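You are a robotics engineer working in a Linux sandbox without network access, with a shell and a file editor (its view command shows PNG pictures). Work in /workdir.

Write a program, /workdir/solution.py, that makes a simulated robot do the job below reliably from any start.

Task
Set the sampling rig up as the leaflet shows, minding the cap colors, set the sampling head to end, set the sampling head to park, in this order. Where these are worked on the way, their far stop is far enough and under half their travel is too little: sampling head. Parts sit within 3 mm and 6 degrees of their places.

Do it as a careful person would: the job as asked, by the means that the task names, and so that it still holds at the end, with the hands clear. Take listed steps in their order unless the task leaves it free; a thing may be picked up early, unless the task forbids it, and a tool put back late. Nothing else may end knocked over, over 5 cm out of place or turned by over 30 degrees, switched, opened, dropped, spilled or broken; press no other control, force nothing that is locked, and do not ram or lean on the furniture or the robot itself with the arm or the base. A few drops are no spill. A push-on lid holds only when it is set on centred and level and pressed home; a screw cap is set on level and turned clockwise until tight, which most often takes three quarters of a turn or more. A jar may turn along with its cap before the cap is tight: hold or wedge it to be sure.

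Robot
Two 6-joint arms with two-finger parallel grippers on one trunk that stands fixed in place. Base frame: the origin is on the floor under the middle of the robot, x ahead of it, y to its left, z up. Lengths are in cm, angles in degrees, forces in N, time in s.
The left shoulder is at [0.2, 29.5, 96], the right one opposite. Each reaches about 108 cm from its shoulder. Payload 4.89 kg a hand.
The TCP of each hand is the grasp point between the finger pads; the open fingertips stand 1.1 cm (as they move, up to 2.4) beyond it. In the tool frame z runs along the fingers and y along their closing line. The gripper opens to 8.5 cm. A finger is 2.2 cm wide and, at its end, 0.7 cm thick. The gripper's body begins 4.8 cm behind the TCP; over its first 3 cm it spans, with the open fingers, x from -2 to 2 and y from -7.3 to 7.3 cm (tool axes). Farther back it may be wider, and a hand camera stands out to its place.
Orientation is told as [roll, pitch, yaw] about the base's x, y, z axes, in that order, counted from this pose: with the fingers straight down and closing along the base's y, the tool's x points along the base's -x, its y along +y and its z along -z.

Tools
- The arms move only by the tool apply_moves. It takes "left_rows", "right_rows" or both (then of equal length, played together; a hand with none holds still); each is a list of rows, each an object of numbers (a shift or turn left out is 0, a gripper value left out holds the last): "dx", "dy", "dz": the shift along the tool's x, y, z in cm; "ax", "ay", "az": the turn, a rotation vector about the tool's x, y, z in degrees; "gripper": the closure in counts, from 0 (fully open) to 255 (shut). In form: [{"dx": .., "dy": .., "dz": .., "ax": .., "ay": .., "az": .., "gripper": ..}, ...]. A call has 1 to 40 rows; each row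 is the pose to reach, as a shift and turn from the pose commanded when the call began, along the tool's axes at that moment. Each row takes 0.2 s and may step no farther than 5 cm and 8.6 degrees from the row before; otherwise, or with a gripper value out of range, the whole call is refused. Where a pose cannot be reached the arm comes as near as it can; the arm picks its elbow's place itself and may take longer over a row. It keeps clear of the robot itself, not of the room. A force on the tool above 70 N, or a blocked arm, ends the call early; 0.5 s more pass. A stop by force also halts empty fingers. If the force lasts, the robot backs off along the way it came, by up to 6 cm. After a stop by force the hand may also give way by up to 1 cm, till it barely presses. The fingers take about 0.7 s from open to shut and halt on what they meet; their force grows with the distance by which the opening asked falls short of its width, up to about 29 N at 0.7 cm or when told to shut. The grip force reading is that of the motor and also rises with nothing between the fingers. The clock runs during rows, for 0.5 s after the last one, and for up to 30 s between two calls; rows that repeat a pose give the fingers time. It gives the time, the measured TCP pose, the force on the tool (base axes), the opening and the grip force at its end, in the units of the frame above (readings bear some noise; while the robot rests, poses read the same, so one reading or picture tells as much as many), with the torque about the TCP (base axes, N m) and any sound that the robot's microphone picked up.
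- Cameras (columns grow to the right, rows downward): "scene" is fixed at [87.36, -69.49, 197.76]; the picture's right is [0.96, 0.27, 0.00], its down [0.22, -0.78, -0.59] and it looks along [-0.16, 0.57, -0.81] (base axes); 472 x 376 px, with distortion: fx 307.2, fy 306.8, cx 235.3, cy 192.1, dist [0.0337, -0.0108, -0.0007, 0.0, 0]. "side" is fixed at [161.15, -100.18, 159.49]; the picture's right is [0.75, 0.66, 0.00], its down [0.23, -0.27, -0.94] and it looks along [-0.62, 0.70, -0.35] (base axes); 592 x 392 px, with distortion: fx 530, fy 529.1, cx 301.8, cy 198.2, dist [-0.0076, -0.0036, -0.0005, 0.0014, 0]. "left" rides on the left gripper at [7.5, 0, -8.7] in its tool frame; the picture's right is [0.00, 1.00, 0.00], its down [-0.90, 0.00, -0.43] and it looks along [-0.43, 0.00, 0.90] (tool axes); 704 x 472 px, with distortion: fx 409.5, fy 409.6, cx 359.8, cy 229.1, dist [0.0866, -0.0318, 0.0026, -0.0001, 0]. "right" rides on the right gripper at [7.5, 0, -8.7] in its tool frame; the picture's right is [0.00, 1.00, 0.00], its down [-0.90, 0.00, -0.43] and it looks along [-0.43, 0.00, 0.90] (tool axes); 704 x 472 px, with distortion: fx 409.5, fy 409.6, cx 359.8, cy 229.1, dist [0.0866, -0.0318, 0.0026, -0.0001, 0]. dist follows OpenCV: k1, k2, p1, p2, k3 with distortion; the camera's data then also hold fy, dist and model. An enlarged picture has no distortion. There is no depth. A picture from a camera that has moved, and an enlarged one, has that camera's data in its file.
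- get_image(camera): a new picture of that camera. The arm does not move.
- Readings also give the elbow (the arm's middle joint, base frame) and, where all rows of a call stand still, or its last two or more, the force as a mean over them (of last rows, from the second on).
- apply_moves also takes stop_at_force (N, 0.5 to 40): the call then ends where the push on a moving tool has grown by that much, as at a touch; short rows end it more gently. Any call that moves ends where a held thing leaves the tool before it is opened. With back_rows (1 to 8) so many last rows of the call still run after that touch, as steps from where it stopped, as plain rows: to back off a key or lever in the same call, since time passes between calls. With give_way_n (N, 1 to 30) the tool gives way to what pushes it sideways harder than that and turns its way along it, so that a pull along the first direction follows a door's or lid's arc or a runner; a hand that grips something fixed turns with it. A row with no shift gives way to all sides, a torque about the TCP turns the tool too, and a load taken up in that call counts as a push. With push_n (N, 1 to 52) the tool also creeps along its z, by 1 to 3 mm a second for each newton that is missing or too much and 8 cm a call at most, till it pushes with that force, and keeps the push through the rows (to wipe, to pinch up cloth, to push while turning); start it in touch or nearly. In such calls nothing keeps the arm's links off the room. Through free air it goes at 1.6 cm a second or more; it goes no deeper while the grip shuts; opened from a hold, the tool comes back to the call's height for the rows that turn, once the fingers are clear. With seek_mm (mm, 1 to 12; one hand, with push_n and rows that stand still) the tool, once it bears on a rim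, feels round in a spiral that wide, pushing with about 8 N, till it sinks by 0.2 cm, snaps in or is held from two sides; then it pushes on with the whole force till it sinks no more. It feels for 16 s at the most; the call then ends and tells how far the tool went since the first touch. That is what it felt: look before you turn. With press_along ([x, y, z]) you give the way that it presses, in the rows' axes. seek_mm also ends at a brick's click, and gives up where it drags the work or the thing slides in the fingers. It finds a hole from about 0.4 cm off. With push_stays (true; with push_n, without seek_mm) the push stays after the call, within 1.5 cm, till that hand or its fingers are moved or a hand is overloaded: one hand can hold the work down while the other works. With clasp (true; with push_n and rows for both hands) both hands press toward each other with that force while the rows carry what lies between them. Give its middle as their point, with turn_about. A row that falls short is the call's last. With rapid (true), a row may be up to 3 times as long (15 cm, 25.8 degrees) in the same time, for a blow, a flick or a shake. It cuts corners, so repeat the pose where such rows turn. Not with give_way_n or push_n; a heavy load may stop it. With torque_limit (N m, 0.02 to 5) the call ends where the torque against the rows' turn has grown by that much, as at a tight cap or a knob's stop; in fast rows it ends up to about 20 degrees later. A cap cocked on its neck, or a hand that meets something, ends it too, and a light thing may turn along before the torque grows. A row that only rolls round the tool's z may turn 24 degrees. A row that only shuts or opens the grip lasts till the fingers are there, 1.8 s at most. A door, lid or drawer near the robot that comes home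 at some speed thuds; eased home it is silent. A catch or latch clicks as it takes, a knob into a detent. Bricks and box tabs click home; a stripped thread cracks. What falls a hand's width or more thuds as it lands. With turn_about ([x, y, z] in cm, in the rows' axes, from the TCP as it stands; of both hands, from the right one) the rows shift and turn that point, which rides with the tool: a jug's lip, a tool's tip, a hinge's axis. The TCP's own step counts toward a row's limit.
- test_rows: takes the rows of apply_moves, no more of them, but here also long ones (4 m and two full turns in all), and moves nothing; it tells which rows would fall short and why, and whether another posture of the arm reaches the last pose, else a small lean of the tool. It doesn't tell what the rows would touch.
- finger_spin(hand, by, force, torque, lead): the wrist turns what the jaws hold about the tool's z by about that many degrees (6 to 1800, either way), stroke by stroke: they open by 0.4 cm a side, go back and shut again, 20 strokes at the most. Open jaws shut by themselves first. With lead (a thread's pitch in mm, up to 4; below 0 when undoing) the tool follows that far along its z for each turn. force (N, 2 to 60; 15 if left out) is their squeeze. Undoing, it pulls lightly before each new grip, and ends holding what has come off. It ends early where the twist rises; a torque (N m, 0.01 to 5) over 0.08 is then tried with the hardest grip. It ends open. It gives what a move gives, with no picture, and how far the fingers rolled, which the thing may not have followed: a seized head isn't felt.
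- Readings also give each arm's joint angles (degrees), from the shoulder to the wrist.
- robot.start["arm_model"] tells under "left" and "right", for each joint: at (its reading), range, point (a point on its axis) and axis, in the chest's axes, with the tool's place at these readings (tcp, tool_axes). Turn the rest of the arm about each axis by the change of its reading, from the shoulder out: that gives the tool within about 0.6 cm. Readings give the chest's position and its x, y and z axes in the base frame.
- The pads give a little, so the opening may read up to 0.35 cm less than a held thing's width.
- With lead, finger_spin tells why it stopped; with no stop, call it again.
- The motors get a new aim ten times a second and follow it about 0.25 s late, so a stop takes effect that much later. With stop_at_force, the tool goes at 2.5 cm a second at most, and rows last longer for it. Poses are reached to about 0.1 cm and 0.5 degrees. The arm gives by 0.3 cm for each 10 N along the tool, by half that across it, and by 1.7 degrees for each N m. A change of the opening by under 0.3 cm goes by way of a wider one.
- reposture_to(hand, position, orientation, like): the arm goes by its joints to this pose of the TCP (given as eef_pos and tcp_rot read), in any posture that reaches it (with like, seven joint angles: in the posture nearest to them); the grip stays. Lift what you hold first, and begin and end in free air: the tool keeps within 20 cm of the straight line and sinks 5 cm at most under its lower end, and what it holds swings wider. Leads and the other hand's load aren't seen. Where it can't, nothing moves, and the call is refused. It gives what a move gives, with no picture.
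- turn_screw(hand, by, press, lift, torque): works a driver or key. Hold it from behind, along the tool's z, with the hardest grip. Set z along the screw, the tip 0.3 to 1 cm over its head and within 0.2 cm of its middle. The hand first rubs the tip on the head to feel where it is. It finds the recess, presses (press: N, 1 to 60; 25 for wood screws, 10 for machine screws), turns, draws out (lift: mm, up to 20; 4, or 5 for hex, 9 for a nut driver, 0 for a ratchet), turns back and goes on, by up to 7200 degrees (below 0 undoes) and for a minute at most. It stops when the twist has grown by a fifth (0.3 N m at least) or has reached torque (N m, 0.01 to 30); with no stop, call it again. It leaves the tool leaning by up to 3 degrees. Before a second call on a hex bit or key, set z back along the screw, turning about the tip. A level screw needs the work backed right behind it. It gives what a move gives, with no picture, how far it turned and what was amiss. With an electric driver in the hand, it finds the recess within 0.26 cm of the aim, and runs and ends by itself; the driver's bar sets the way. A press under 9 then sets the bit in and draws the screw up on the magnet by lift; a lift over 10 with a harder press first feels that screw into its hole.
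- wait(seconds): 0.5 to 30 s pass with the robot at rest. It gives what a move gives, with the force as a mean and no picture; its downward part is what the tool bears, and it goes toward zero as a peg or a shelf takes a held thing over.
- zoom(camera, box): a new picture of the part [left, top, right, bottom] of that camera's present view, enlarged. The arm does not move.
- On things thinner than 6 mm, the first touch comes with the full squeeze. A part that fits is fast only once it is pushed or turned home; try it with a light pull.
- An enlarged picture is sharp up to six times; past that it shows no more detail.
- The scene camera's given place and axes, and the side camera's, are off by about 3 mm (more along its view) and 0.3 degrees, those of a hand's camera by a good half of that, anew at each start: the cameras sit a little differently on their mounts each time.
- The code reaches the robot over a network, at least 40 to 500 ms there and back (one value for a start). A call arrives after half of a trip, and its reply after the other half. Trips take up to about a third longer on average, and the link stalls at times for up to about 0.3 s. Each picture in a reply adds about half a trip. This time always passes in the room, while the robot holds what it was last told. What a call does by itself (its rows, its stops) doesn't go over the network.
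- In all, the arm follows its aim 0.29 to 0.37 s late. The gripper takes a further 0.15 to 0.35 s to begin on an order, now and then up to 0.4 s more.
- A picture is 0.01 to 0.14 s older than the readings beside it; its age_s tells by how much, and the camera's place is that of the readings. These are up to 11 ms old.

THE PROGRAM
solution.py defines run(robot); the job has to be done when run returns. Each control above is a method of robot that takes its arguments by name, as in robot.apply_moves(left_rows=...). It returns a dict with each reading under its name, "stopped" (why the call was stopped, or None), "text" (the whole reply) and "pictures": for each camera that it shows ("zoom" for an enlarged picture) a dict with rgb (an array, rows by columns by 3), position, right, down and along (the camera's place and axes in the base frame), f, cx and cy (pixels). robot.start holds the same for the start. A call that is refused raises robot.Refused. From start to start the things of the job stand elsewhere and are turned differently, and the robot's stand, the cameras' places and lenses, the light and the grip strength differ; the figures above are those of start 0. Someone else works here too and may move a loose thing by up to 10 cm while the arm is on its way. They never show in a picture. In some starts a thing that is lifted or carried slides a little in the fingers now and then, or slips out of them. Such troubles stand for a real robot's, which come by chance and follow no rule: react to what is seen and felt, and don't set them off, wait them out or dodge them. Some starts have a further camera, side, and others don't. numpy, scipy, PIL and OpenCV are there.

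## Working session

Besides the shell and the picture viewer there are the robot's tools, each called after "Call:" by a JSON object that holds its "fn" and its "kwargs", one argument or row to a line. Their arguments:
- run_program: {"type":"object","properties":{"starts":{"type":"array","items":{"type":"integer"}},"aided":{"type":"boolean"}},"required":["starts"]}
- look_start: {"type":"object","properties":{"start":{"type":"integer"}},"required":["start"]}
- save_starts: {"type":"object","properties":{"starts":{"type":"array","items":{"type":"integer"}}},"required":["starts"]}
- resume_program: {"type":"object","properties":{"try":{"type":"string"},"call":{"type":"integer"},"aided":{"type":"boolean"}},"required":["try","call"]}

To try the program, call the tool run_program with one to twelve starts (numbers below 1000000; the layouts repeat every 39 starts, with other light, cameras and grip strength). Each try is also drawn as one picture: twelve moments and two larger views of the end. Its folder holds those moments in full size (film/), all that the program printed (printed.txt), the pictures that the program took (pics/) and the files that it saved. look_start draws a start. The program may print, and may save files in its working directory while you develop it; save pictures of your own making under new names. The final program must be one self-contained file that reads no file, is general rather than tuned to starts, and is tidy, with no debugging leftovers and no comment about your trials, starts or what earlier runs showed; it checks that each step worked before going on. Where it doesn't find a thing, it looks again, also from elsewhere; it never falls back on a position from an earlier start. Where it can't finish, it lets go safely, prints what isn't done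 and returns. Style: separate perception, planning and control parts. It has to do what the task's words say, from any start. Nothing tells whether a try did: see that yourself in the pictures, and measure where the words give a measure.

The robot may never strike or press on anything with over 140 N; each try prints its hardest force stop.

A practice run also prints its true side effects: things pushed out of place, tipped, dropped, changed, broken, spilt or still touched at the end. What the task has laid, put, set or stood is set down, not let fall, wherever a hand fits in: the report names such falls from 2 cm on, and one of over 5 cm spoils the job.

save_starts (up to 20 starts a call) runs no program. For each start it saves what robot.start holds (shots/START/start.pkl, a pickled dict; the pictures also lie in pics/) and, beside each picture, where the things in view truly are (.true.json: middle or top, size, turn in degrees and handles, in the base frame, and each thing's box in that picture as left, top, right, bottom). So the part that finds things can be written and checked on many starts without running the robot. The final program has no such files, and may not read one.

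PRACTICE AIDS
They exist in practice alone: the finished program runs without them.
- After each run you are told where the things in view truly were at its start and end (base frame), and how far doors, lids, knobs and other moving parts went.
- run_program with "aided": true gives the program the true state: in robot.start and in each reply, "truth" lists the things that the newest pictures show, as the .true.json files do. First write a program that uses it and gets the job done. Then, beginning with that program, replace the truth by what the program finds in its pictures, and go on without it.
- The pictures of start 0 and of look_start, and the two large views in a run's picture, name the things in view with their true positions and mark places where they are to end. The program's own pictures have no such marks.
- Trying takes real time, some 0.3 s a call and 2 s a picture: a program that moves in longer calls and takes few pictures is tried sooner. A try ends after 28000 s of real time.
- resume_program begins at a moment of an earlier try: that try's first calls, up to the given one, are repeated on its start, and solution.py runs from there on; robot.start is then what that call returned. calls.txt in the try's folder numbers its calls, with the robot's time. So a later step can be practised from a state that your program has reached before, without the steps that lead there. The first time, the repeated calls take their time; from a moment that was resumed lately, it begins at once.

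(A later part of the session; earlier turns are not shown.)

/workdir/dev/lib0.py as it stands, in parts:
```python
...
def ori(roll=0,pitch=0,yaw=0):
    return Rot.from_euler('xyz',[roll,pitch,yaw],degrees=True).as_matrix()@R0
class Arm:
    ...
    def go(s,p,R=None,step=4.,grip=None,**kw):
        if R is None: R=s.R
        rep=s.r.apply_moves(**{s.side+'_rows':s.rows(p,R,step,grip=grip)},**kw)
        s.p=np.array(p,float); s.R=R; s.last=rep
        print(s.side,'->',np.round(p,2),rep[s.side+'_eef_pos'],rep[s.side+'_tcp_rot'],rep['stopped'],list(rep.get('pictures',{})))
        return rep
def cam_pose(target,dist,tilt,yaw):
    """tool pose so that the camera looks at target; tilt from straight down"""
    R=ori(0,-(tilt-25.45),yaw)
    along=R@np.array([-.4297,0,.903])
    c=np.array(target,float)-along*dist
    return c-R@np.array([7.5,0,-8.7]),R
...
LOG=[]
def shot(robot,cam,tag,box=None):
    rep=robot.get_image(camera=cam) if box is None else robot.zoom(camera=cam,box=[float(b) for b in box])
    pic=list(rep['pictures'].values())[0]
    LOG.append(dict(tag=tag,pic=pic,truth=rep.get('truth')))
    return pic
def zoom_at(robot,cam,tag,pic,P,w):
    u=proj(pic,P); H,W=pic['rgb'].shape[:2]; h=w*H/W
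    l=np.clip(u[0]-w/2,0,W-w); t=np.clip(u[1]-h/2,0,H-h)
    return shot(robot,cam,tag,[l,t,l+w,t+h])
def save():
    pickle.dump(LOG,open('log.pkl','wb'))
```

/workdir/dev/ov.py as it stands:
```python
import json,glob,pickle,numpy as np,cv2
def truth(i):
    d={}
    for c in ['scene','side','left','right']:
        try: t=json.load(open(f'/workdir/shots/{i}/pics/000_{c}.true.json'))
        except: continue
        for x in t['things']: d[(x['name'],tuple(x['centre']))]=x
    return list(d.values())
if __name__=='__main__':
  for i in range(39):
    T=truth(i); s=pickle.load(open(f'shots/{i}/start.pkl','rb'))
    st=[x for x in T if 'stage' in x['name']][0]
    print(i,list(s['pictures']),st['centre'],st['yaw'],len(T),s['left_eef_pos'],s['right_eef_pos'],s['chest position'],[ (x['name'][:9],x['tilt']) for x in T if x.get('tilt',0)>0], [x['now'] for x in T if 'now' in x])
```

View /workdir/v/a.png

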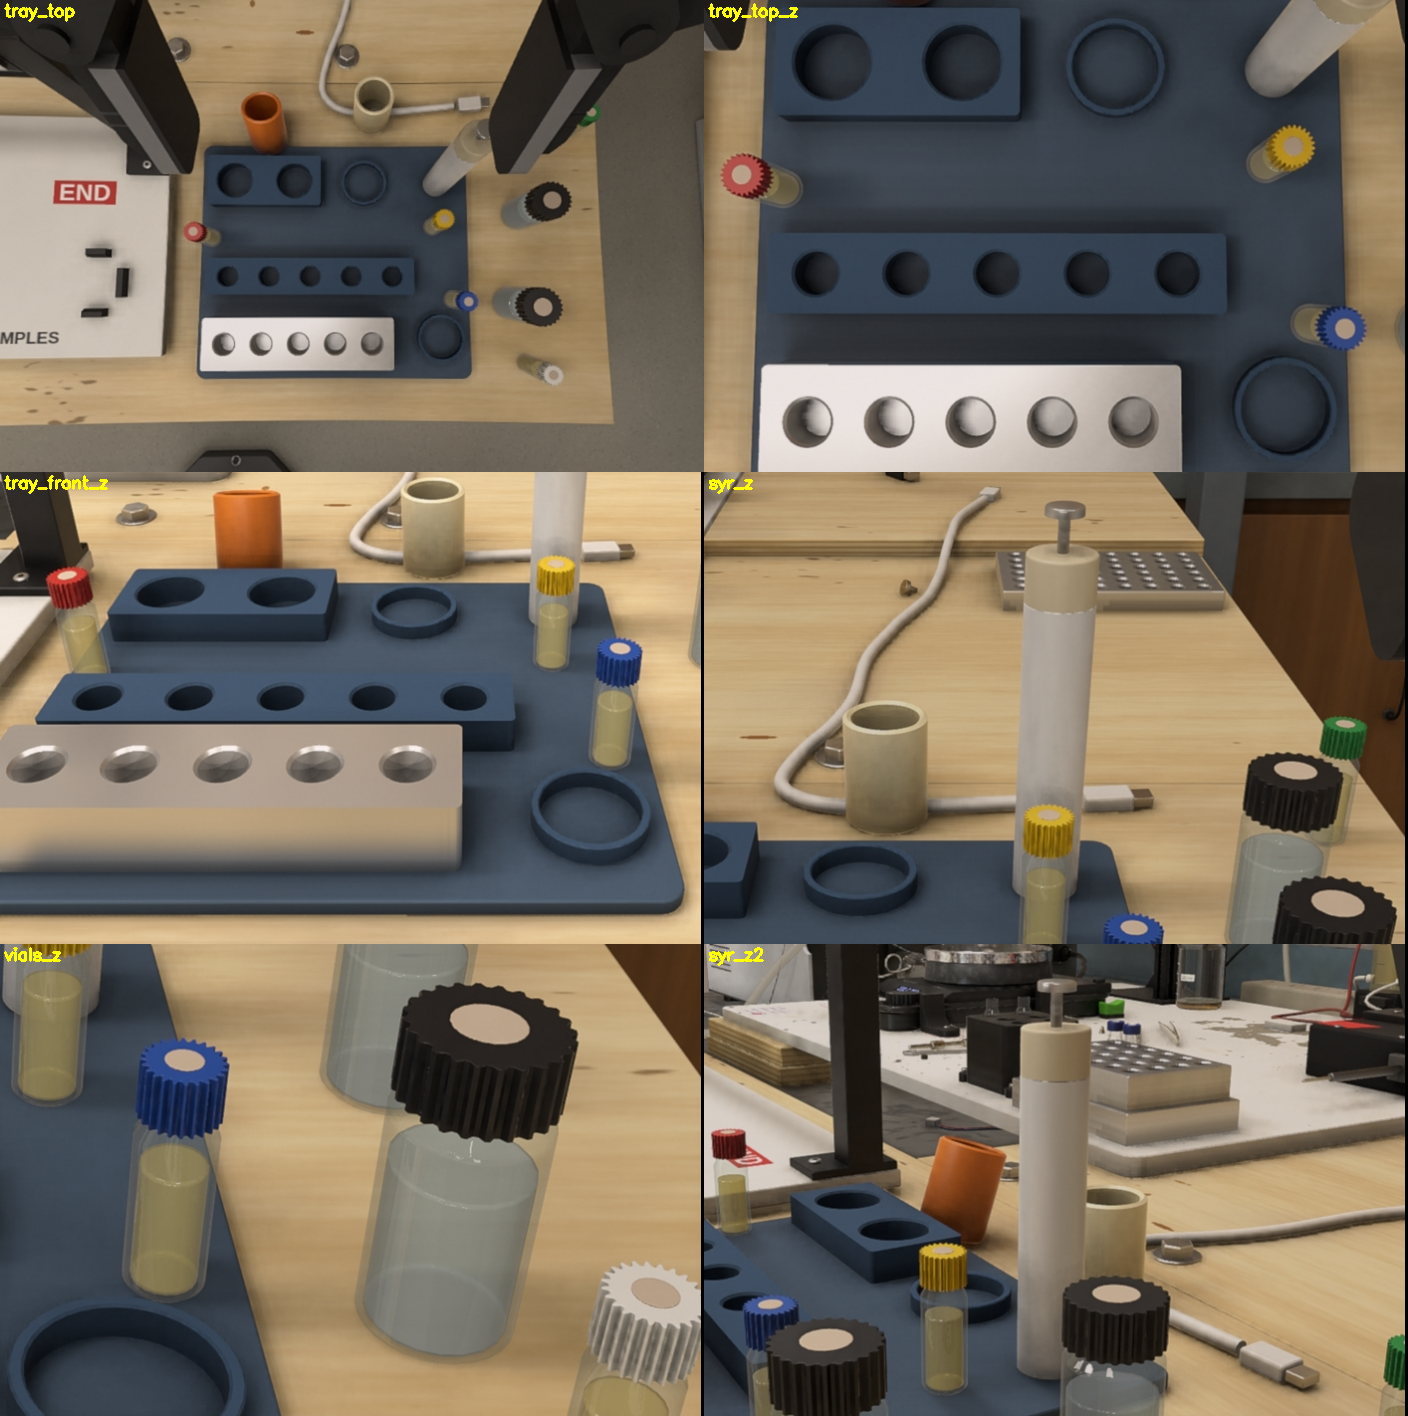

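```bash
cd /workdir; cat > dev/plot.py <<'E'
import sys; sys.path.insert(0,'dev')
from ov import truth
import numpy as np,cv2
col={'green':(0,170,0),'white':(255,255,255),'yellow':(0,220,255),'red':(0,0,255),'blue':(255,80,0),'black':(0,0,0),'cream':(170,220,230),'orange':(0,120,255)}
ims=[]
for i in range(39):
    T=truth(i); sy=[x for x in T if 'syringe' in x['name']][0]
    a=np.radians(sy['yaw']+90); R=np.array([[np.cos(a),-np.sin(a)],[np.sin(a),np.cos(a)]])
    o=np.array(sy['centre'][:2])+R@[-6.6,8.8]
    im=np.full((230,370,3),(120,170,200),np.uint8); S=5
    def px(p): q=R.T@(np.array(p[:2])-o); return (int(230-q[1]*S),int(125-q[0]*S))
    def rect(c,yaw,l,w,cl):
        a=np.radians(yaw); u=np.array([np.cos(a),np.sin(a)]); v=np.array([-u[1],u[0]])
        cv2.fillPoly(im,[np.array([px(np.array(c[:2])+u*l/2*s+v*w/2*t) for s,t in((1,1),(1,-1),(-1,-1),(-1,1))])],cl)
    rect(o,sy['yaw'],23,19,(110,70,40))
    rel=[]
    for x in sorted(T,key=lambda x:-x.get('size',[0])[0]):
        n=x['name']
        if 'stage' in n: rect(x['centre'],x['yaw'],46,20,(230,230,230)); print(i,'stage',np.round(R.T@(np.array(x['centre'][:2])-o),1),x['yaw']-sy['yaw'],'tray',np.round(o,1),end=' ')
        elif 'block' in n: rect(x['centre'],x['yaw'],15,4,(170,170,170) if x['tilt']<2 else (200,100,200)); print('block',np.round(R.T@(np.array(x['centre'][:2])-o),1),x['centre'][2],x['yaw']-sy['yaw'],x['tilt'])
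        elif 'head' in n: pass
        elif 'syringe' in n: cv2.circle(im,px(x['centre']),6,(200,200,200),-1)
        else:
            c=col[n.split('-')[0].split(' ')[0]]; cv2.circle(im,px(x['centre']),int(x['size'][0]/2*S+.5),c,-1)
            if x['tilt']>2: cv2.putText(im,str(x['tilt']),px(x['centre']),0,.4,(255,0,255),1); print('     ',n,np.round(R.T@(np.array(x['centre'][:2])-o),1),x['centre'][2],x['tilt'],x['yaw']-sy['yaw'])
    cv2.putText(im,str(i),(4,18),0,.6,(0,0,0),2); cv2.rectangle(im,(0,0),(369,229),(0,0,0))
    ims.append(im)
ims.append(ims[0]*0)
cv2.imwrite('v/a.png',np.vstack([np.hstack(ims[k:k+5]) for k in range(0,40,5)]))
E
python3 dev/plot.py
```

```text
0 stage [ 2. 37.] 0.0 tray [ 72.5 -29.5] block [-6.8  2.8] 92.6 0.0 0
      orange waste cup [11.1  5.8] 93.1 18 129.0
1 stage [ 2. 37.] 0.0 tray [ 62.5 -19.5] block [-8.5  3.9] 92.6 22.0 0
      black-capped rinse vial [13.2  3.8] 92.1 90 181.0
2 stage [ 2. 37.] 0.0 tray [ 57.5 -34.5] block [-6.8  2.8] 92.6 0.0 0
      orange waste cup [  8.3 -13.2] 92.3 91 4.0
      black-capped rinse vial [13.2  2.4] 92.1 90 13.0
3 stage [ 2. 37.] 0.0 tray [ 72.5 -29.5] block [-6.8  2.8] 92.6 0.0 0
4 stage [ 1.9 37. ] 0.0 tray [68.6 34. ] block [-6.8  2.8] 92.6 0.0 0
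      black-capped rinse vial [13.8  7.9] 92.1 90 3.0
      green-capped screening vial [  1.6 -14.1] 91.4 90 -85.0
5 stage [ 2. 37.] 0.0 tray [ 67.5 -19.5] block [-6.8  2.8] 92.6 0.0 0
6 stage [ 2. 37.] 0.0 tray [ 72.5 -19.5] block [-6.8  2.8] 92.6 0.0 0
      orange waste cup [ 13.  -15.6] 93.0 8 203.0
7 stage [ 0.5 37.2] 0.0 tray [ 72.5 -24.5] block [-6.8  2.8] 92.6 0.0 0
      red-capped screening vial [12.6  9.4] 91.4 90 179.0
      blue-capped screening vial [-1.  13.5] 92.6 63 -65.0
8 stage [ 2. 37.] 0.0 tray [ 67.5 -34.5] block [-8.6  3.5] 92.6 21.0 0
      orange waste cup [ -1.  -13.1] 93.1 14 78.0
      blue-capped screening vial [12.3 -3.4] 91.4 90 0.0
9 stage [ 0.1 36.8] 1.0 tray [ 68.8 -19.3] block [-6.9  2.8] 92.6 0.0 0
10 stage [ 2. 37.] 0.0 tray [ 67.5 -24.5] block [12.3 -6.6] 92.4 -6.0 3
      orange waste cup [-11.6  -5.9] 93.1 14 4.0
11 stage [ 2. 37.] 0.0 tray [ 72.5 -24.5] block [-6.8  2.8] 92.6 0.0 0
      orange waste cup [ 11.8 -11.5] 93.1 17 31.0
12 stage [ 2. 37.] 0.0 tray [ 67.5 -19.5] block [-6.8  2.8] 92.6 0.0 0
13 stage [ 2. 37.] 0.0 tray [ 62.5 -14.5] block [-6.8  2.8] 92.6 0.0 0
      orange waste cup [ 12.6 -19.6] 93.0 10 194.0
14 stage [ 3.5 37.2] 183.0 tray [ 67.5 -34.5] block [-6.8  2.8] 92.6 0.0 0
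15 stage [ 2. 37.] 0.0 tray [ 72.5 -34.5] block [-6.8  2.8] 92.6 0.0 0
16 stage [ 2. 37.] 0.0 tray [ 62.5 -19.5] block [-6.8  2.8] 92.6 0.0 0
17 stage [ 2. 37.] 0.0 tray [ 57.5 -14.5] block [-6.8  2.8] 92.6 0.0 0
      blue-capped screening vial [ 12.4 -10. ] 91.4 90 2.0
18 stage [ 2. 37.] 0.0 tray [ 52.5 -19.5] block [-6.8  2.8] 92.6 0.0 0
      cream wash cup [  1.5 -13.1] 93.1 14 192.0
19 stage [ 2.1 37. ] 0.0 tray [75.6 26.9] block [-6.7  2.8] 92.6 0.0 0
      orange waste cup [11.5 -7.5] 93.1 14 176.0
20 stage [ 2. 37.] 0.0 tray [ 67.5 -24.5] block [-6.8  2.8] 92.6 0.0 0
      white-capped screening vial [ 11.6 -10.5] 92.1 92 150.0
21 stage [ 2. 37.] 0.0 tray [ 62.5 -29.5] block [-10.6   1.6] 92.5 -4.0 12
      orange waste cup [11.5  6.2] 93.1 14 115.0
      white-capped screening vial [  5.8 -13.9] 91.4 90 64.0
22 stage [ 2. 37.] 0.0 tray [ 52.5 -19.5] block [-6.8  2.8] 92.6 0.0 0
      white-capped screening vial [12.8 11.1] 91.4 90 180.0
23 stage [ 2. 37.] 0.0 tray [ 67.5 -14.5] block [-6.8  2.8] 92.6 0.0 0
      orange waste cup [11.4 -9.5] 93.1 15 93.0
24 stage [ 2. 37.] 0.0 tray [ 72.5 -34.5] block [-6.8  2.8] 92.6 0.0 0
      cream wash cup [ 11.2 -14.6] 93.1 14 -72.0
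      black-capped rinse vial [  0.7 -15.2] 92.1 90 -84.0
25 stage [ 2. 37.] 0.0 tray [ 67.5 -34.5] block [ 12.2 -10.4] 92.5 180.0 15
      white-capped screening vial [12.7  1.1] 91.4 90 180.0
26 stage [ 2. 37.] 0.0 tray [ 67.5 -19.5] block [-6.8  2.8] 92.6 0.0 0
      black-capped rinse vial [  9.5 -13.6] 92.1 90 201.0
      yellow-capped screening vial [-1.9 13.4] 92.6 60 77.0
      red-capped screening vial [ 7.  13.2] 92.9 50 227.0
      blue-capped screening vial [12.5 -6.5] 91.4 90 0.0
27 stage [ 2. 37.] 0.0 tray [ 72.5 -29.5] block [-6.8  2.8] 92.6 0.0 0
      green-capped screening vial [13.2  4.2] 91.4 90 -2.0
28 stage [ 2. 37.] 0.0 tray [ 67.5 -29.5] block [-6.8  2.8] 92.6 0.0 0
      green-capped screening vial [ 5.5 13.4] 92.6 62 86.0
29 stage [ 2. 37.] 0.0 tray [ 72.5 -34.5] block [-6.8  2.8] 92.6 0.0 0
30 stage [ 2. 37.] 0.0 tray [ 62.5 -34.5] block [12.8  3.4] 92.3 -6.0 9
31 stage [ 2. 37.] 0.0 tray [ 77.5 -19.5] block [-10.5   4.8] 92.5 5.0 12
32 stage [ 2. 37.] 0.0 tray [ 57.5 -19.5] block [-6.8  2.8] 92.6 0.0 0
33 stage [ 2. 37.] 0.0 tray [ 67.5 -14.5] block [-6.8  2.8] 92.6 0.0 0
      black-capped rinse vial [14.4 11.1] 92.1 90 180.0
34 stage [ 2. 37.] 0.0 tray [ 62.5 -24.5] block [-6.8  2.8] 92.6 0.0 0
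      orange waste cup [  8.4 -13.1] 92.3 91 4.0
      black-capped rinse vial [13.3 -1.4] 92.1 90 1.0
35 stage [ 2. 37.] 0.0 tray [ 67.5 -19.5] block [-5.8  4.8] 92.6 180.0 0
      cream wash cup [ 11.4 -14.9] 93.1 18 85.0
36 stage [ 2. 37.] 0.0 tray [ 67.5 -24.5] block [-6.8  2.8] 92.6 0.0 0
      black-capped rinse vial [  8.7 -15. ] 92.1 90 10.0
      green-capped screening vial [ 9.  12.6] 93.4 19 119.0
37 stage [ 2. 37.] 0.0 tray [ 67.5 -24.5] block [-6.8  2.8] 92.6 0.0 0
      black-capped rinse vial [14.8 -4. ] 92.1 90 174.0
38 stage [ 2. 37.] 0.0 tray [ 72.5 -34.5] block [-6.8  2.8] 92.6 0.0 0
```

View /workdir/v/a.png

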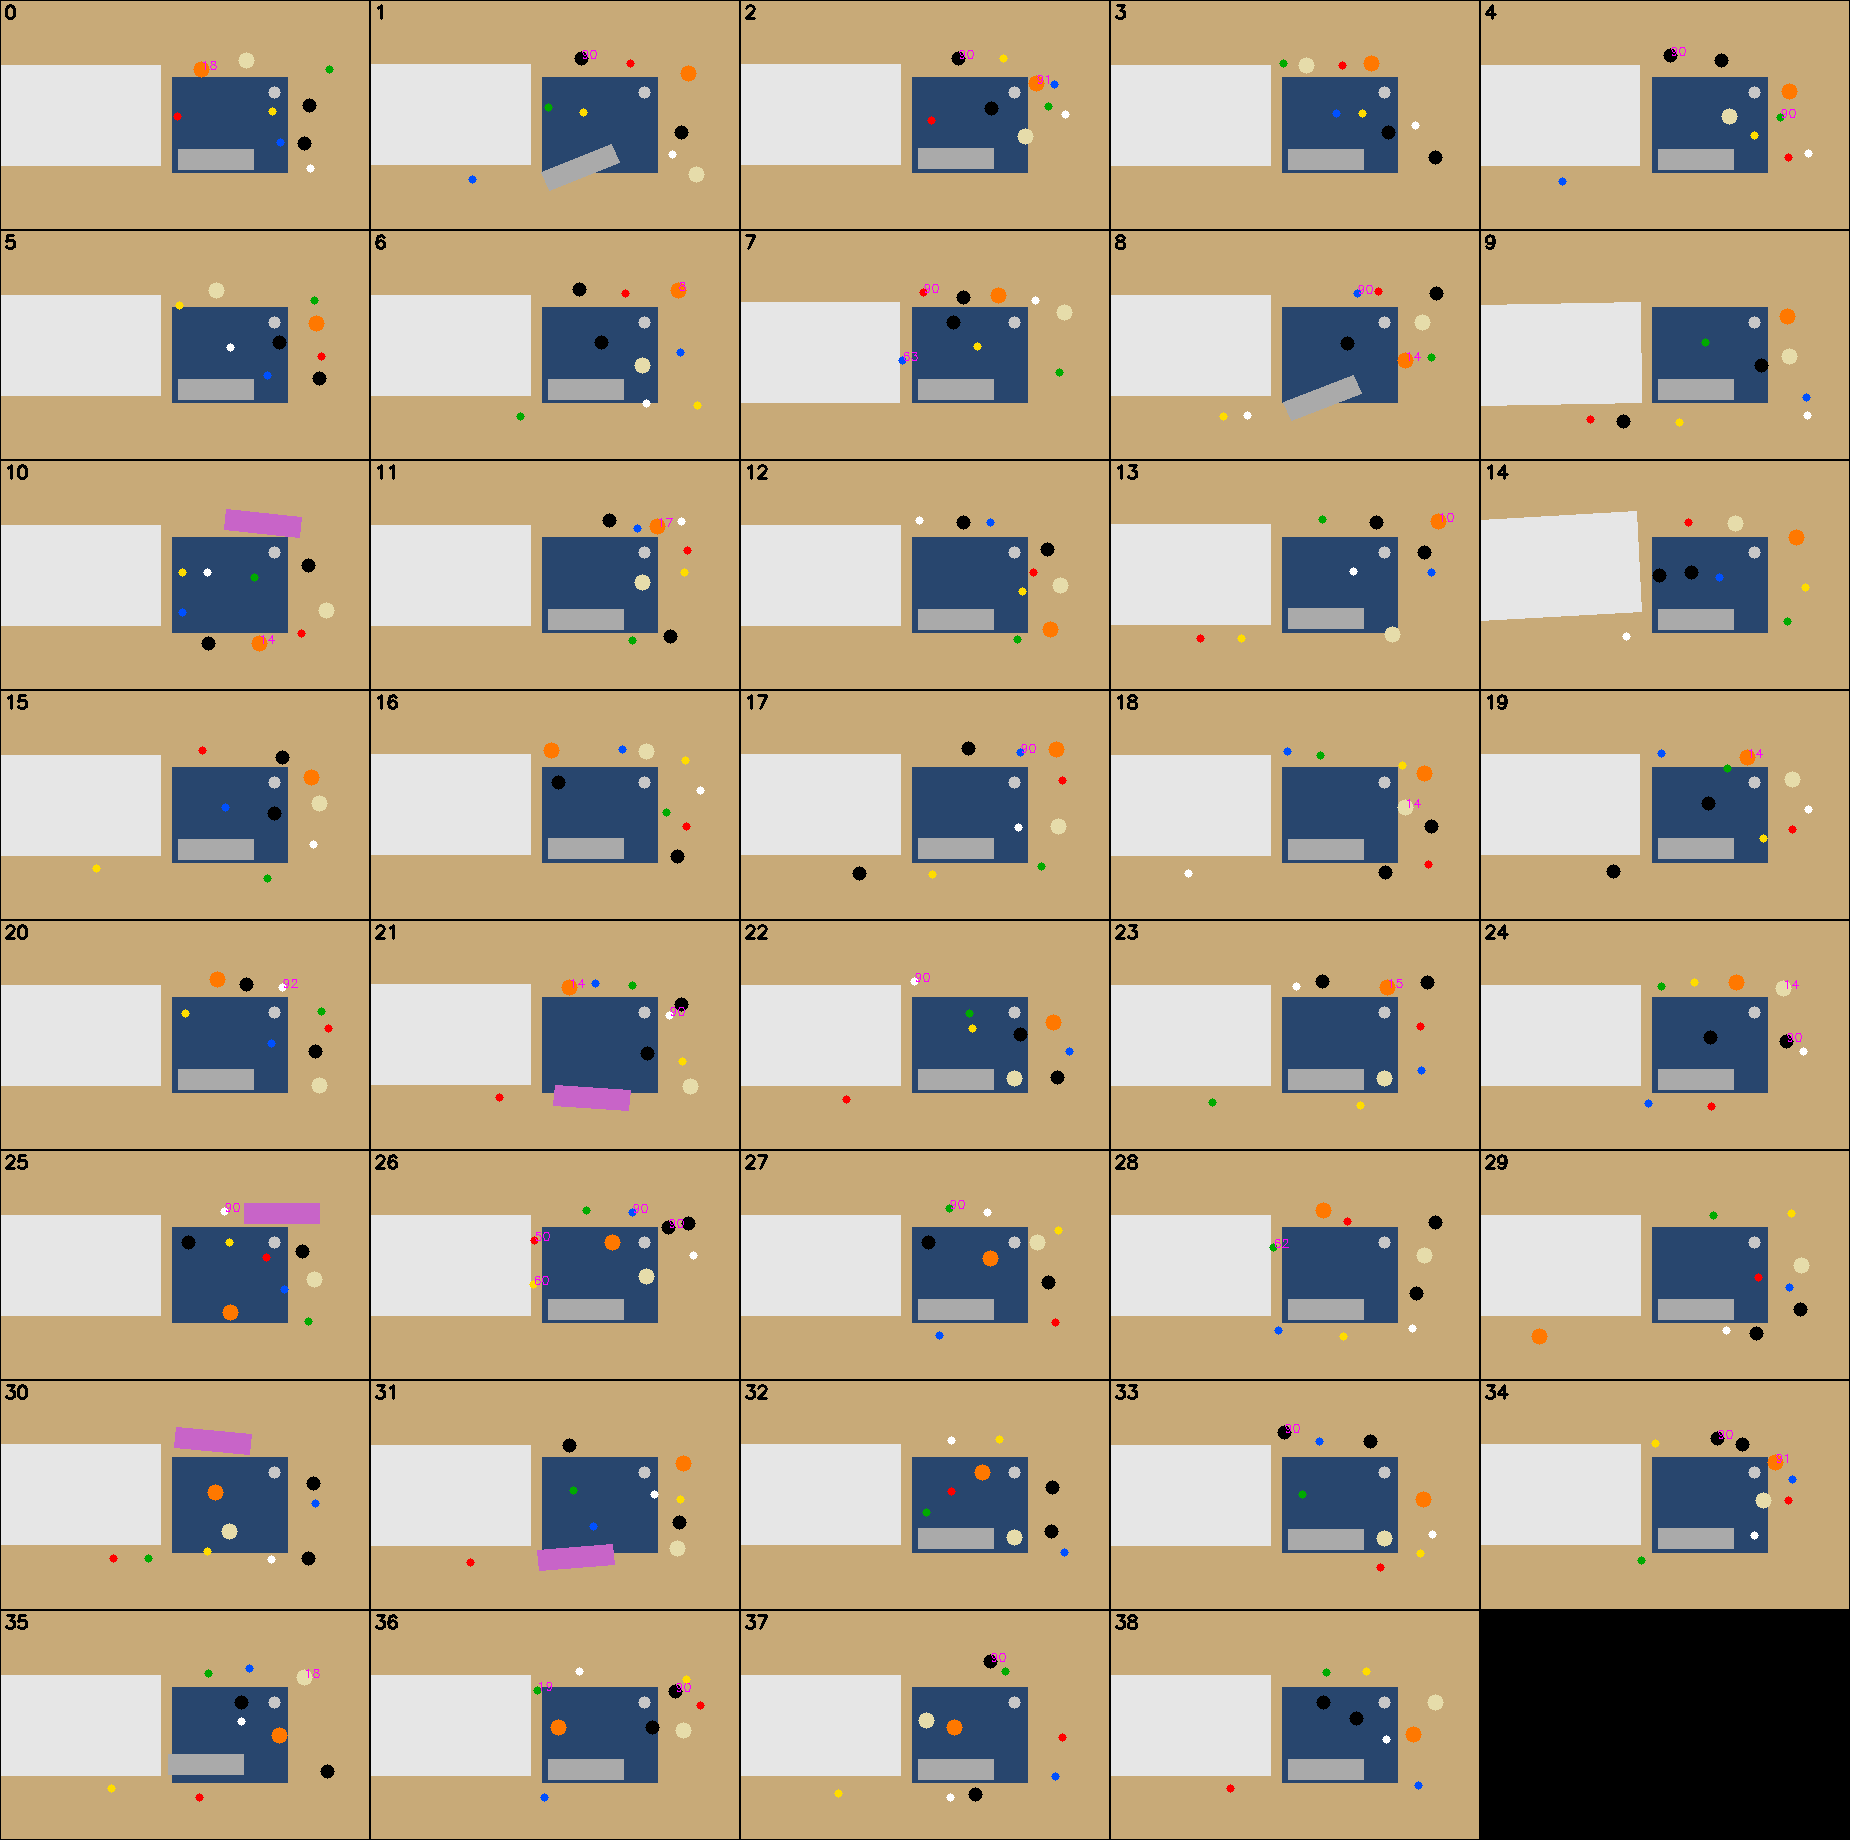

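```bash
cd /workdir; which gcc cc g++ clang tcc rustc go; python3 -V; lscpu | egrep "Model name|Flags" | cut -c1-1500; python3 - <<'E'
import pickle,numpy as np,time,pkgutil
print([m.name for m in pkgutil.iter_modules() if 'site-packages' in str(m.module_finder) or 'dist-packages' in str(m.module_finder)])
for i in range(0,39,2):
    s=pickle.load(open(f'/workdir/shots/{i}/start.pkl','rb'))
    o=[]
    for c in ('left','right','scene'):
        p=s['pictures'][c]
        o.append((p['rgb'].shape[:2],p['f'],p['cx'],p['cy'],p.get('dist',[0])[0]))
        if c!='scene': o.append(np.round(p['position']-s[c+'_eef_pos'],2).tolist()+[float(p['along'][0])])
    print(i,*[' '.join(map(str,x))+' |' for x in o])
a=np.random.rand(100000,32).astype('f4'); w=np.random.rand(32,32).astype('f4')
t=time.time()
for _ in range(50): a@w
print(50*1e5*32*32*2/(time.time()-t)/1e9)
a=np.random.rand(2000,2000).astype('f4'); t=time.time(); a@a; a@a; print(2*16/(time.time()-t))
E
df -h /workdir /tmp
```

```text
Python 3.13.15
['OpenGL', 'PIL', 'absl', 'etils', 'fsspec', 'glfw', 'importlib_resources', 'mujoco', 'numpy', 'scipy', 'typing_extensions', 'zipp']
0 (472, 704) 409.5 359.8 229.1 0.0866 | -7.45 -0.06 8.75 0.4297 | (472, 704) 409.5 359.8 229.1 0.0866 | -7.55 0.07 8.74 0.4296 | (376, 472) 307.2 235.3 192.1 0.0337 |
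2 (472, 704) 409.5 359.8 229.1 0.0866 | -7.47 -0.04 8.76 0.4305 | (472, 704) 409.5 359.8 229.1 0.0866 | -7.5 0.09 8.75 0.4306 | (376, 472) 313.4 235.3 192.1 0.0337 |
4 (472, 704) 409.5 359.8 229.1 0.0866 | -7.54 0.05 8.75 0.4291 | (472, 704) 409.5 359.8 229.1 0.0866 | -7.48 -0.05 8.73 0.4291 | (376, 472) 318.6 235.3 192.1 0.0337 |
6 (472, 704) 409.5 359.8 229.1 0.0866 | -7.51 -0.08 8.73 0.4299 | (472, 704) 409.5 359.8 229.1 0.0866 | -7.47 0.06 8.73 0.4301 | (376, 472) 400.0 235.3 192.1 0.0337 |
8 (472, 704) 409.5 359.8 229.1 0.0866 | -7.51 0.05 8.75 0.4298 | (472, 704) 409.5 359.8 229.1 0.0866 | -7.5 -0.02 8.72 0.4299 | (376, 472) 202.8 235.3 192.1 0.0337 |
10 (472, 704) 409.5 359.8 229.1 0.0866 | -7.53 0.04 8.74 0.4302 | (472, 704) 409.5 359.8 229.1 0.0866 | -7.47 -0.04 8.73 0.4302 | (376, 472) 299.6 235.3 192.1 0.0337 |
12 (472, 704) 409.5 359.8 229.1 0.0866 | -7.53 -0.06 8.75 0.4298 | (472, 704) 409.5 359.8 229.1 0.0866 | -7.47 0.07 8.71 0.4301 | (376, 472) 304.5 235.3 192.1 0.0337 |
14 (472, 704) 409.5 359.8 229.1 0.0866 | -7.45 0.06 8.74 0.4298 | (472, 704) 409.5 359.8 229.1 0.0866 | -7.58 -0.04 8.74 0.4298 | (376, 472) 338.3 235.3 192.1 0.0337 |
16 (472, 704) 409.5 359.8 229.1 0.0866 | -7.53 -0.07 8.76 0.4311 | (472, 704) 409.5 359.8 229.1 0.0866 | -7.45 0.05 8.73 0.4309 | (376, 472) 303.8 235.3 192.1 0.0337 |
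18 (472, 704) 409.5 359.8 229.1 0.0866 | -7.4 -0.04 8.77 0.4291 | (472, 704) 409.5 359.8 229.1 0.0866 | -7.54 0.03 8.73 0.4293 | (376, 472) 362.1 235.3 192.1 0.0337 |
20 (472, 704) 409.5 359.8 229.1 0.0866 | -7.59 0.04 8.73 0.4302 | (472, 704) 409.5 359.8 229.1 0.0866 | -7.48 -0.04 8.75 0.4308 | (376, 472) 233.0 235.3 192.1 0.0337 |
22 (472, 704) 409.5 359.8 229.1 0.0866 | -7.44 -0.08 8.75 0.4309 | (472, 704) 409.5 359.8 229.1 0.0866 | -7.56 0.04 8.74 0.4305 | (376, 472) 506.3 235.3 192.1 0.0337 |
24 (472, 704) 409.5 359.8 229.1 0.0866 | -7.45 0.02 8.75 0.4306 | (472, 704) 409.5 359.8 229.1 0.0866 | -7.56 0.01 8.7 0.4306 | (376, 472) 306.6 235.3 192.1 0.0337 |
26 (472, 704) 409.5 359.8 229.1 0.0866 | -7.47 0.07 8.77 0.4294 | (472, 704) 409.5 359.8 229.1 0.0866 | -7.54 -0.04 8.72 0.4289 | (376, 472) 507.9 235.3 192.1 0.0337 |
28 (472, 704) 409.5 359.8 229.1 0.0866 | -7.41 0.05 8.76 0.4313 | (472, 704) 409.5 359.8 229.1 0.0866 | -7.59 0.01 8.72 0.4305 | (376, 472) 192.0 235.3 192.1 0.0337 |
30 (472, 704) 409.5 359.8 229.1 0.0866 | -7.5 -0.02 8.73 0.4313 | (472, 704) 409.5 359.8 229.1 0.0866 | -7.49 0.02 8.72 0.4316 | (376, 472) 356.8 235.3 192.1 0.0337 |
32 (472, 704) 409.5 359.8 229.1 0.0866 | -7.57 -0.04 8.76 0.4307 | (472, 704) 409.5 359.8 229.1 0.0866 | -7.45 0.02 8.74 0.4302 | (376, 472) 360.1 235.3 192.1 0.0337 |
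34 (472, 704) 409.5 359.8 229.1 0.0866 | -7.59 0.04 8.73 0.4299 | (472, 704) 409.5 359.8 229.1 0.0866 | -7.48 -0.02 8.72 0.4302 | (376, 472) 507.9 235.3 192.1 0.0337 |
36 (472, 704) 409.5 359.8 229.1 0.0866 | -7.6 -0.03 8.76 0.4308 | (472, 704) 409.5 359.8 229.1 0.0866 | -7.45 0.03 8.72 0.4317 | (376, 472) 507.9 235.3 192.1 0.0337 |
38 (472, 704) 409.5 359.8 229.1 0.0866 | -7.5 -0.03 8.73 0.4307 | (472, 704) 409.5 359.8 229.1 0.0866 | -7.53 0.02 8.74 0.4306 | (376, 472) 322.9 235.3 192.1 0.0337 |
44.844955306101774
128.94193959935288
Filesystem      Size  Used Avail Use% Mounted on
/dev/vda        252G  1.6G   80G   2% /
/dev/vda        252G  1.6G   80G   2% /which: no gcc in (/usr/local/sbin:/usr/local/bin:/usr/sbin:/usr/bin:/sbin:/bin)
which: no cc in (/usr/local/sbin:/usr/local/bin:/usr/sbin:/usr/bin:/sbin:/bin)
which: no g++ in (/usr/local/sbin:/usr/local/bin:/usr/sbin:/usr/bin:/sbin:/bin)
which: no clang in (/usr/local/sbin:/usr/local/bin:/usr/sbin:/usr/bin:/sbin:/bin)
which: no tcc in (/usr/local/sbin:/usr/local/bin:/usr/sbin:/usr/bin:/sbin:/bin)
which: no rustc in (/usr/local/sbin:/usr/local/bin:/usr/sbin:/usr/bin:/sbin:/bin)
which: no go in (/usr/local/sbin:/usr/local/bin:/usr/sbin:/usr/bin:/sbin:/bin)
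bash: lscpu: command not found
```

```bash
mkdir -p /workdir/src; cd /workdir; cat > src/a_geometry.py <<'E'
import base64
import itertools
import zlib
from dataclasses import dataclass, field

import cv2
import numpy as np
from scipy import ndimage, optimize
from scipy.spatial.transform import Rotation

# =====================================================================================
# Geometry (cm, degrees; a pose is a 4 x 4 matrix)
# =====================================================================================

UP = np.array([0.0, 0.0, 1.0])
TOOL_DOWN = np.diag([-1.0, 1.0, -1.0])
OTHER = {"left": "right", "right": "left"}


def unit(v):
    v = np.asarray(v, float)
    return v / np.maximum(np.linalg.norm(v, axis=-1, keepdims=True), 1e-12)


def dot(a, b):
    return np.sum(a * b, axis=-1)


def turn(rotvec):
    return Rotation.from_rotvec(np.array(rotvec, float), degrees=True).as_matrix()


def turn_of(R):
    return Rotation.from_matrix(np.array(R, float)).as_rotvec(degrees=True)


def heading(azimuth):
    a = np.radians(azimuth)
    return np.stack([np.cos(a), np.sin(a), 0 * a], axis=-1)


def azimuth_of(v):
    return np.degrees(np.arctan2(v[..., 1], v[..., 0]))


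def angle_between(a, b):
    return np.degrees(np.arccos(np.clip(dot(unit(a), unit(b)), -1, 1)))


def pose(p=(0, 0, 0), R=None):
    p, R = np.asarray(p, float), np.eye(3) if R is None else np.asarray(R, float)
    T = np.zeros(np.broadcast_shapes(p.shape[:-1], R.shape[:-2]) + (4, 4))
    T[..., :3, :3], T[..., :3, 3], T[..., 3, 3] = R, p, 1.0
    return T


def inverse(T):
    Rt = np.swapaxes(T[..., :3, :3], -1, -2)
    return pose(-(Rt @ T[..., :3, 3:])[..., 0], Rt)


def apply(T, points):
    """Points (n, 3) or one point, carried by a pose or by each of many poses."""
    points = np.asarray(points, float)
    if points.ndim == 1:
        return T[..., :3, :3] @ points + T[..., :3, 3]
    return points @ np.swapaxes(T[..., :3, :3], -1, -2) + T[..., None, :3, 3]


def shifted(T, by):
    return pose(T[..., :3, 3] + by, T[..., :3, :3])


def nudged(T, step):
    """The pose shifted by step[:3] and turned by step[3:], both in its own axes."""
    return T @ pose(step[:3], turn(step[3:]))


def frame_along(p, z, x_hint=(1.0, 0.0, 0.0)):
    z = unit(z)
    y = np.cross(z, x_hint)
    y = unit(y if np.linalg.norm(y) > 1e-3 else np.cross(z, [0.0, 1.0, 0.0]))
    return pose(p, np.stack([np.cross(y, z), y, z], axis=-1))


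def signed_angle(a, b, axis):
    return np.degrees(np.arctan2(dot(np.cross(a, b), axis), dot(a, b) - dot(a, axis) * dot(b, axis)))


def wrap(angle, middle=0.0):
    return (angle - middle + 180.0) % 360.0 - 180.0 + middle


class Kinematics:
    """Closed-form kinematics of one arm, in the elbow and wrist posture that it starts in."""

    def __init__(self, start, side):
        model = start["arm_model"][side]
        joints = [i for i, (low, high) in enumerate(model["range"]) if high > low]
        chest = pose(start["chest position"], np.array(start["chest axes"], float).T)
        points = apply(chest, np.array(model["point"], float)[joints])
        axes = unit(np.array(model["axis"], float)[joints] @ chest[:3, :3].T)
        tool = chest @ pose(model["tcp"], np.array(model["tool_axes"], float).T)
        self.joints = joints
        self.at = np.array(model["at"], float)[joints]
        self.range = np.array(model["range"], float)[joints]
        self.base = np.array([points[0, 0], points[0, 1], points[1, 2]])
        self.hand = dot(tool[:3, 3] - points[4], tool[:3, 2])
        wrist = tool[:3, 3] - self.hand * tool[:3, 2]
        across = np.cross(UP, unit(np.cross(axes[1], UP)))
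        across *= np.sign(dot(np.cross(across, UP), wrist - self.base))
        self.offset = dot(wrist - self.base, across)
        self.link_offsets = dot(points[1:4] - self.base, across)
        flat = points[1:4] - np.outer(self.link_offsets, across)
        self.upper, self.fore = np.linalg.norm(np.diff(flat, axis=0), axis=1)
        stub = np.cross(tool[:3, 2], across)
        self.stub = dot(wrist - flat[2], unit(stub))
        self.signs = np.sign([axes[0, 2], *dot(axes[1:4], across), dot(axes[4], stub), dot(axes[5], tool[:3, 2])])
        self.zero = self._solve(tool)[0]

    def _solve(self, T):
        z = T[..., :3, 2]
        wrist = T[..., :3, 3] - self.hand * z
        d = wrist - self.base
        pan = azimuth_of(d) - np.degrees(np.arcsin(np.clip(self.offset / np.hypot(d[..., 0], d[..., 1]), -1, 1)))
        out, across = heading(pan), heading(pan + 90)
        stub = unit(np.cross(z, across))
        knuckle = wrist - self.stub * stub
        r, h = dot(knuckle - self.base, out), knuckle[..., 2] - self.base[2]
        span = np.hypot(r, h)
        bend = np.arccos(np.clip((span**2 - self.upper**2 - self.fore**2) / (2 * self.upper * self.fore), -1, 1))
        lift = np.arctan2(r, h) - np.arctan2(self.fore * np.sin(bend), self.upper + self.fore * np.cos(bend))
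        pitch = signed_angle(UP, stub, across) - np.degrees(lift + bend)
        raw = np.stack([pan, np.degrees(lift), np.degrees(bend), pitch,
                        signed_angle(across, z, stub), signed_angle(stub, T[..., :3, 0], z)], axis=-1)
        elbow = self.base + self.upper * (np.sin(lift)[..., None] * out + np.cos(lift)[..., None] * UP)
        forearm_end = knuckle - (self.offset - self.link_offsets[2]) * across
        chain = np.stack([self.base + self.link_offsets[0] * across, elbow + self.link_offsets[0] * across,
                          elbow + self.link_offsets[2] * across, forearm_end, knuckle, wrist,
                          T[..., :3, 3] - 14.0 * z], axis=-2)
        return raw, chain, self.upper + self.fore - span

    def solve(self, T):
        """Joint angles, points along the links, and the room left to the arm's limits (< 0: out of reach)."""
        raw, chain, spare = self._solve(T)
        q = wrap(self.at + self.signs * (raw - self.zero), self.range.mean(axis=1))
        to_limit = np.minimum(q - self.range[:, 0], self.range[:, 1] - q)
        to_limit[..., 2] = self.range[2, 1] - q[..., 2]
        to_singular = 90 - np.abs(np.abs(raw[..., 4]) - 90)
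        room = np.minimum(spare - 0.7, np.minimum(to_limit.min(axis=-1) - 4, to_singular - 17) / 4)
        return q, chain, room
E
python3 - <<'E'
import sys,pickle; sys.path.insert(0,'/workdir/src')
from a_geometry import *
s=pickle.load(open('/workdir/shots/0/start.pkl','rb'))
np.set_printoptions(precision=2,suppress=True)
for side in('left','right'):
    K=Kinematics(s,side); print(K.__dict__)
    for i in (0,4,5,19):
        t=pickle.load(open(f'/workdir/shots/{i}/start.pkl','rb'))
        q,c,r=K.solve(pose(t[side+'_eef_pos'],TOOL_DOWN)); print(q,t[side+'_joint angles'],c[1],t[side+'_elbow'],r)
K=Kinematics(s,'left')
q,c,r=K.solve(pose([45.89,55.5,127.54],Rotation.from_euler('xyz',[.1,-29.6,-.1],degrees=True).as_matrix()@TOOL_DOWN)); print(q,'[-51.3, -26.6, 0.0, 100.0, 93.0, 67.4, -47.4]',c,'[-5.52, 26.56, 134.05]')
E
```

```text
{'joints': [0, 1, 3, 4, 5, 6], 'at': array([24.86, -5.37, 65.07, 59.69, 90.  , 24.85]), 'range': array([[-170.,  170.],
       [ -95.,  112.],
       [   2.,  164.],
       [ -66.,  273.],
       [-170.,  170.],
       [-175.,  175.]]), 'base': array([ 6.02, 42.02, 96.02]), 'hand': np.float64(24.200000000000017), 'offset': np.float64(-13.402248999940559), 'link_offsets': array([-13.8,  -0.7,  -0.7]), 'upper': np.float64(42.497289902994865), 'fore': np.float64(39.202620352715236), 'stub': np.float64(10.006013282022199), 'signs': array([-1.,  1.,  1., -1.,  1., -1.]), 'zero': array([-24.87,  -5.38,  65.08,  30.3 , -90.  , 155.15])}
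[24.88 -5.39 65.12 59.72 90.   24.9 ] [24.9, -5.4, 0.0, 65.1, 59.7, 90.0, 24.8] [ -3.41  31.18 138.33] [1.9, 42.92, 138.31] 12.120438803944825
[-17.56 -26.52  78.68  52.15  90.   -17.55] [-17.5, -26.4, 0.0, 78.6, 52.2, 90.0, -17.5] [ -7.92  23.14 134.04] [-11.76, 35.63, 134.19] 16.119824217541726
[ 17.66 -13.48  71.55  58.06  90.    17.68] [17.6, -13.5, 0.0, 71.5, 58.0, 90.0, 17.6] [ -7.61  31.88 137.35] [-3.26, 44.29, 137.19] 14.689391394298102
[-32.98 -33.13  80.65  47.51  90.   -32.97] [-33.0, -33.1, 0.0, 80.6, 47.5, 90.0, -32.9] [ -5.96  17.8  131.6 ] [-13.24, 28.66, 131.59] 14.467306200288498
{'joints': [0, 1, 3, 4, 5, 6], 'at': array([ 16.5 , -14.6 ,  72.31,  57.71,  90.  ,  16.52]), 'range': array([[-170.,  170.],
       [ -95.,  112.],
       [   2.,  164.],
       [ -66.,  273.],
       [-170.,  170.],
       [-175.,  175.]]), 'base': array([  6.  , -41.98,  96.02]), 'hand': np.float64(24.200000000000017), 'offset': np.float64(13.400811589034184), 'link_offsets': array([13.8,  0.7,  0.7]), 'upper': np.float64(42.50205659534415), 'fore': np.float64(39.19648748701811), 'stub': np.float64(10.000754946278352), 'signs': array([ 1.,  1.,  1., -1., -1.,  1.]), 'zero': array([  16.49,  -14.6 ,   72.31,   32.29,  -90.  , -163.48])}
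[ 16.45 -14.66  72.4   57.74  90.    16.44] [16.5, -14.6, 0.0, 72.3, 57.7, 90.0, 16.5] [ -8.22 -31.79 137.14] [-4.6, -44.05, 136.98] 15.040358951026665
[42.32 18.32 38.06 56.38 90.   42.32] [42.3, 18.4, 0.0, 37.9, 56.3, 90.0, 42.3] [  6.59 -22.78 136.37] [15.33, -32.41, 136.34] 3.7564511477552314
[25.93  0.27 51.1  51.37 90.   25.93] [25.9, 0.3, 0.0, 51.0, 51.4, 90.0, 26.0] [  0.15 -29.48 138.52] [6.14, -41.11, 138.8] 7.275003314966599
[38.6  12.6  45.72 58.31 90.   38.6 ] [38.6, 12.6, 0.0, 45.7, 58.4, 90.0, 38.6] [  4.64 -25.41 137.5 ] [12.76, -35.66, 137.53] 5.703519425897713
[-51.37 -26.61  99.99  92.93  67.34 -47.47] [-51.3, -26.6, 0.0, 100.0, 93.0, 67.4, -47.4] [[ 16.8   33.4   96.02]
 [  4.9   18.53 134.01]
 [ -5.33  26.7  134.01]
 [ 18.13  56.04 145.23]
 [ 28.05  48.11 145.23]
 [ 33.94  55.48 148.58]
 [ 38.97  55.49 139.71]] [-5.52, 26.56, 134.05]
```

```bash
cd /workdir; cat dev/lib0.py > solution.py; cat >> solution.py <<'E'
def run(robot):
    np.set_printoptions(precision=2,suppress=True)
    L=Arm(robot,'left'); Rr=Arm(robot,'right')
    def err(A):
        r=A.last; Rm=ori(*r[A.side+'_tcp_rot'])
        print('   err',np.array(r[A.side+'_eef_pos'])-A.p,Rot.from_matrix(Rm@A.R.T).as_rotvec(degrees=True),r['t'],r[A.side+'_wrist_force'])
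    def still(A,n=1):
        A.last=robot.apply_moves(**{A.side+'_rows':[{}]*n}); err(A)
    T=robot.start['truth']
    sy=np.array([x for x in T if 'syringe' in x['name']][0]['centre'])
    for p,R in [([60,-30,115],ori()),([65,-10,112],ori(0,-20,30)),([55,-40,115],ori(10,0,-60)),([60,-30,115],ori())]:
        Rr.go(p,R); err(Rr); still(Rr); still(Rr,3)
        pic=shot(robot,'right','t'); Rm=ori(*Rr.last['right_tcp_rot']); print('   cam',Rm.T@(pic['position']-Rr.last['right_eef_pos']),Rm.T@pic['along']*100,Rm.T@pic['right']*100)
    for d in ([.1,0,0],[.1,0,0],[0,.05,0],[0,0,-.1],[-.3,0,0],[0,0,1],[0,2,0]):
        Rr.go(Rr.p+d); err(Rr)
    Rr.go([50,-15,112],ori(0,0,0))
    L.go(*cam_pose([48,-15,120],42,75,-90))
    def both(tag):
        p=shot(robot,'left',tag); LOG[-1]['state']=Rr.last
        zoom_at(robot,'left',tag+'z',p,Rr.p+[0,0,8],330); LOG[-1]['state']=Rr.last
    both('side')
    Rr.go([50,-15,112],ori(0,0,90)); both('front_open')
    Rr.go([50,-15,112],ori(0,0,90),grip=190); still(Rr,4); print(Rr.last['right_finger_gap']); both('front_part')
    for g in (255,230,210,170,150,128,100,50,0,150):
        Rr.go(Rr.p,grip=g); a=Rr.last['right_finger_gap'],Rr.last['t']; still(Rr,4); print('grip',g,a,Rr.last['right_finger_gap'],Rr.last['right_grasp_force'])
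    Rr.go([sy[0],sy[1],112],ori(0,0,0))
    Rr.go([sy[0],sy[1],101.4+2.4],stop_at_force=5)
    Rr.go(Rr.p,grip=255); still(Rr,3); print(Rr.last['text'])
    shot(robot,'right','held')
    Rr.go(Rr.p+[0,0,14],step=1.5); print(Rr.last['text'])
    shot(robot,'right','held2')
    Rr.go([55,-15,118])
    p=shot(robot,'left','syr'); LOG[-1]['state']=Rr.last
    zoom_at(robot,'left','syrz',p,Rr.p+[0,0,-6],240); LOG[-1]['state']=Rr.last
    print(LOG[-1]['truth'])
    save()
E
```

```text
(no output)
```

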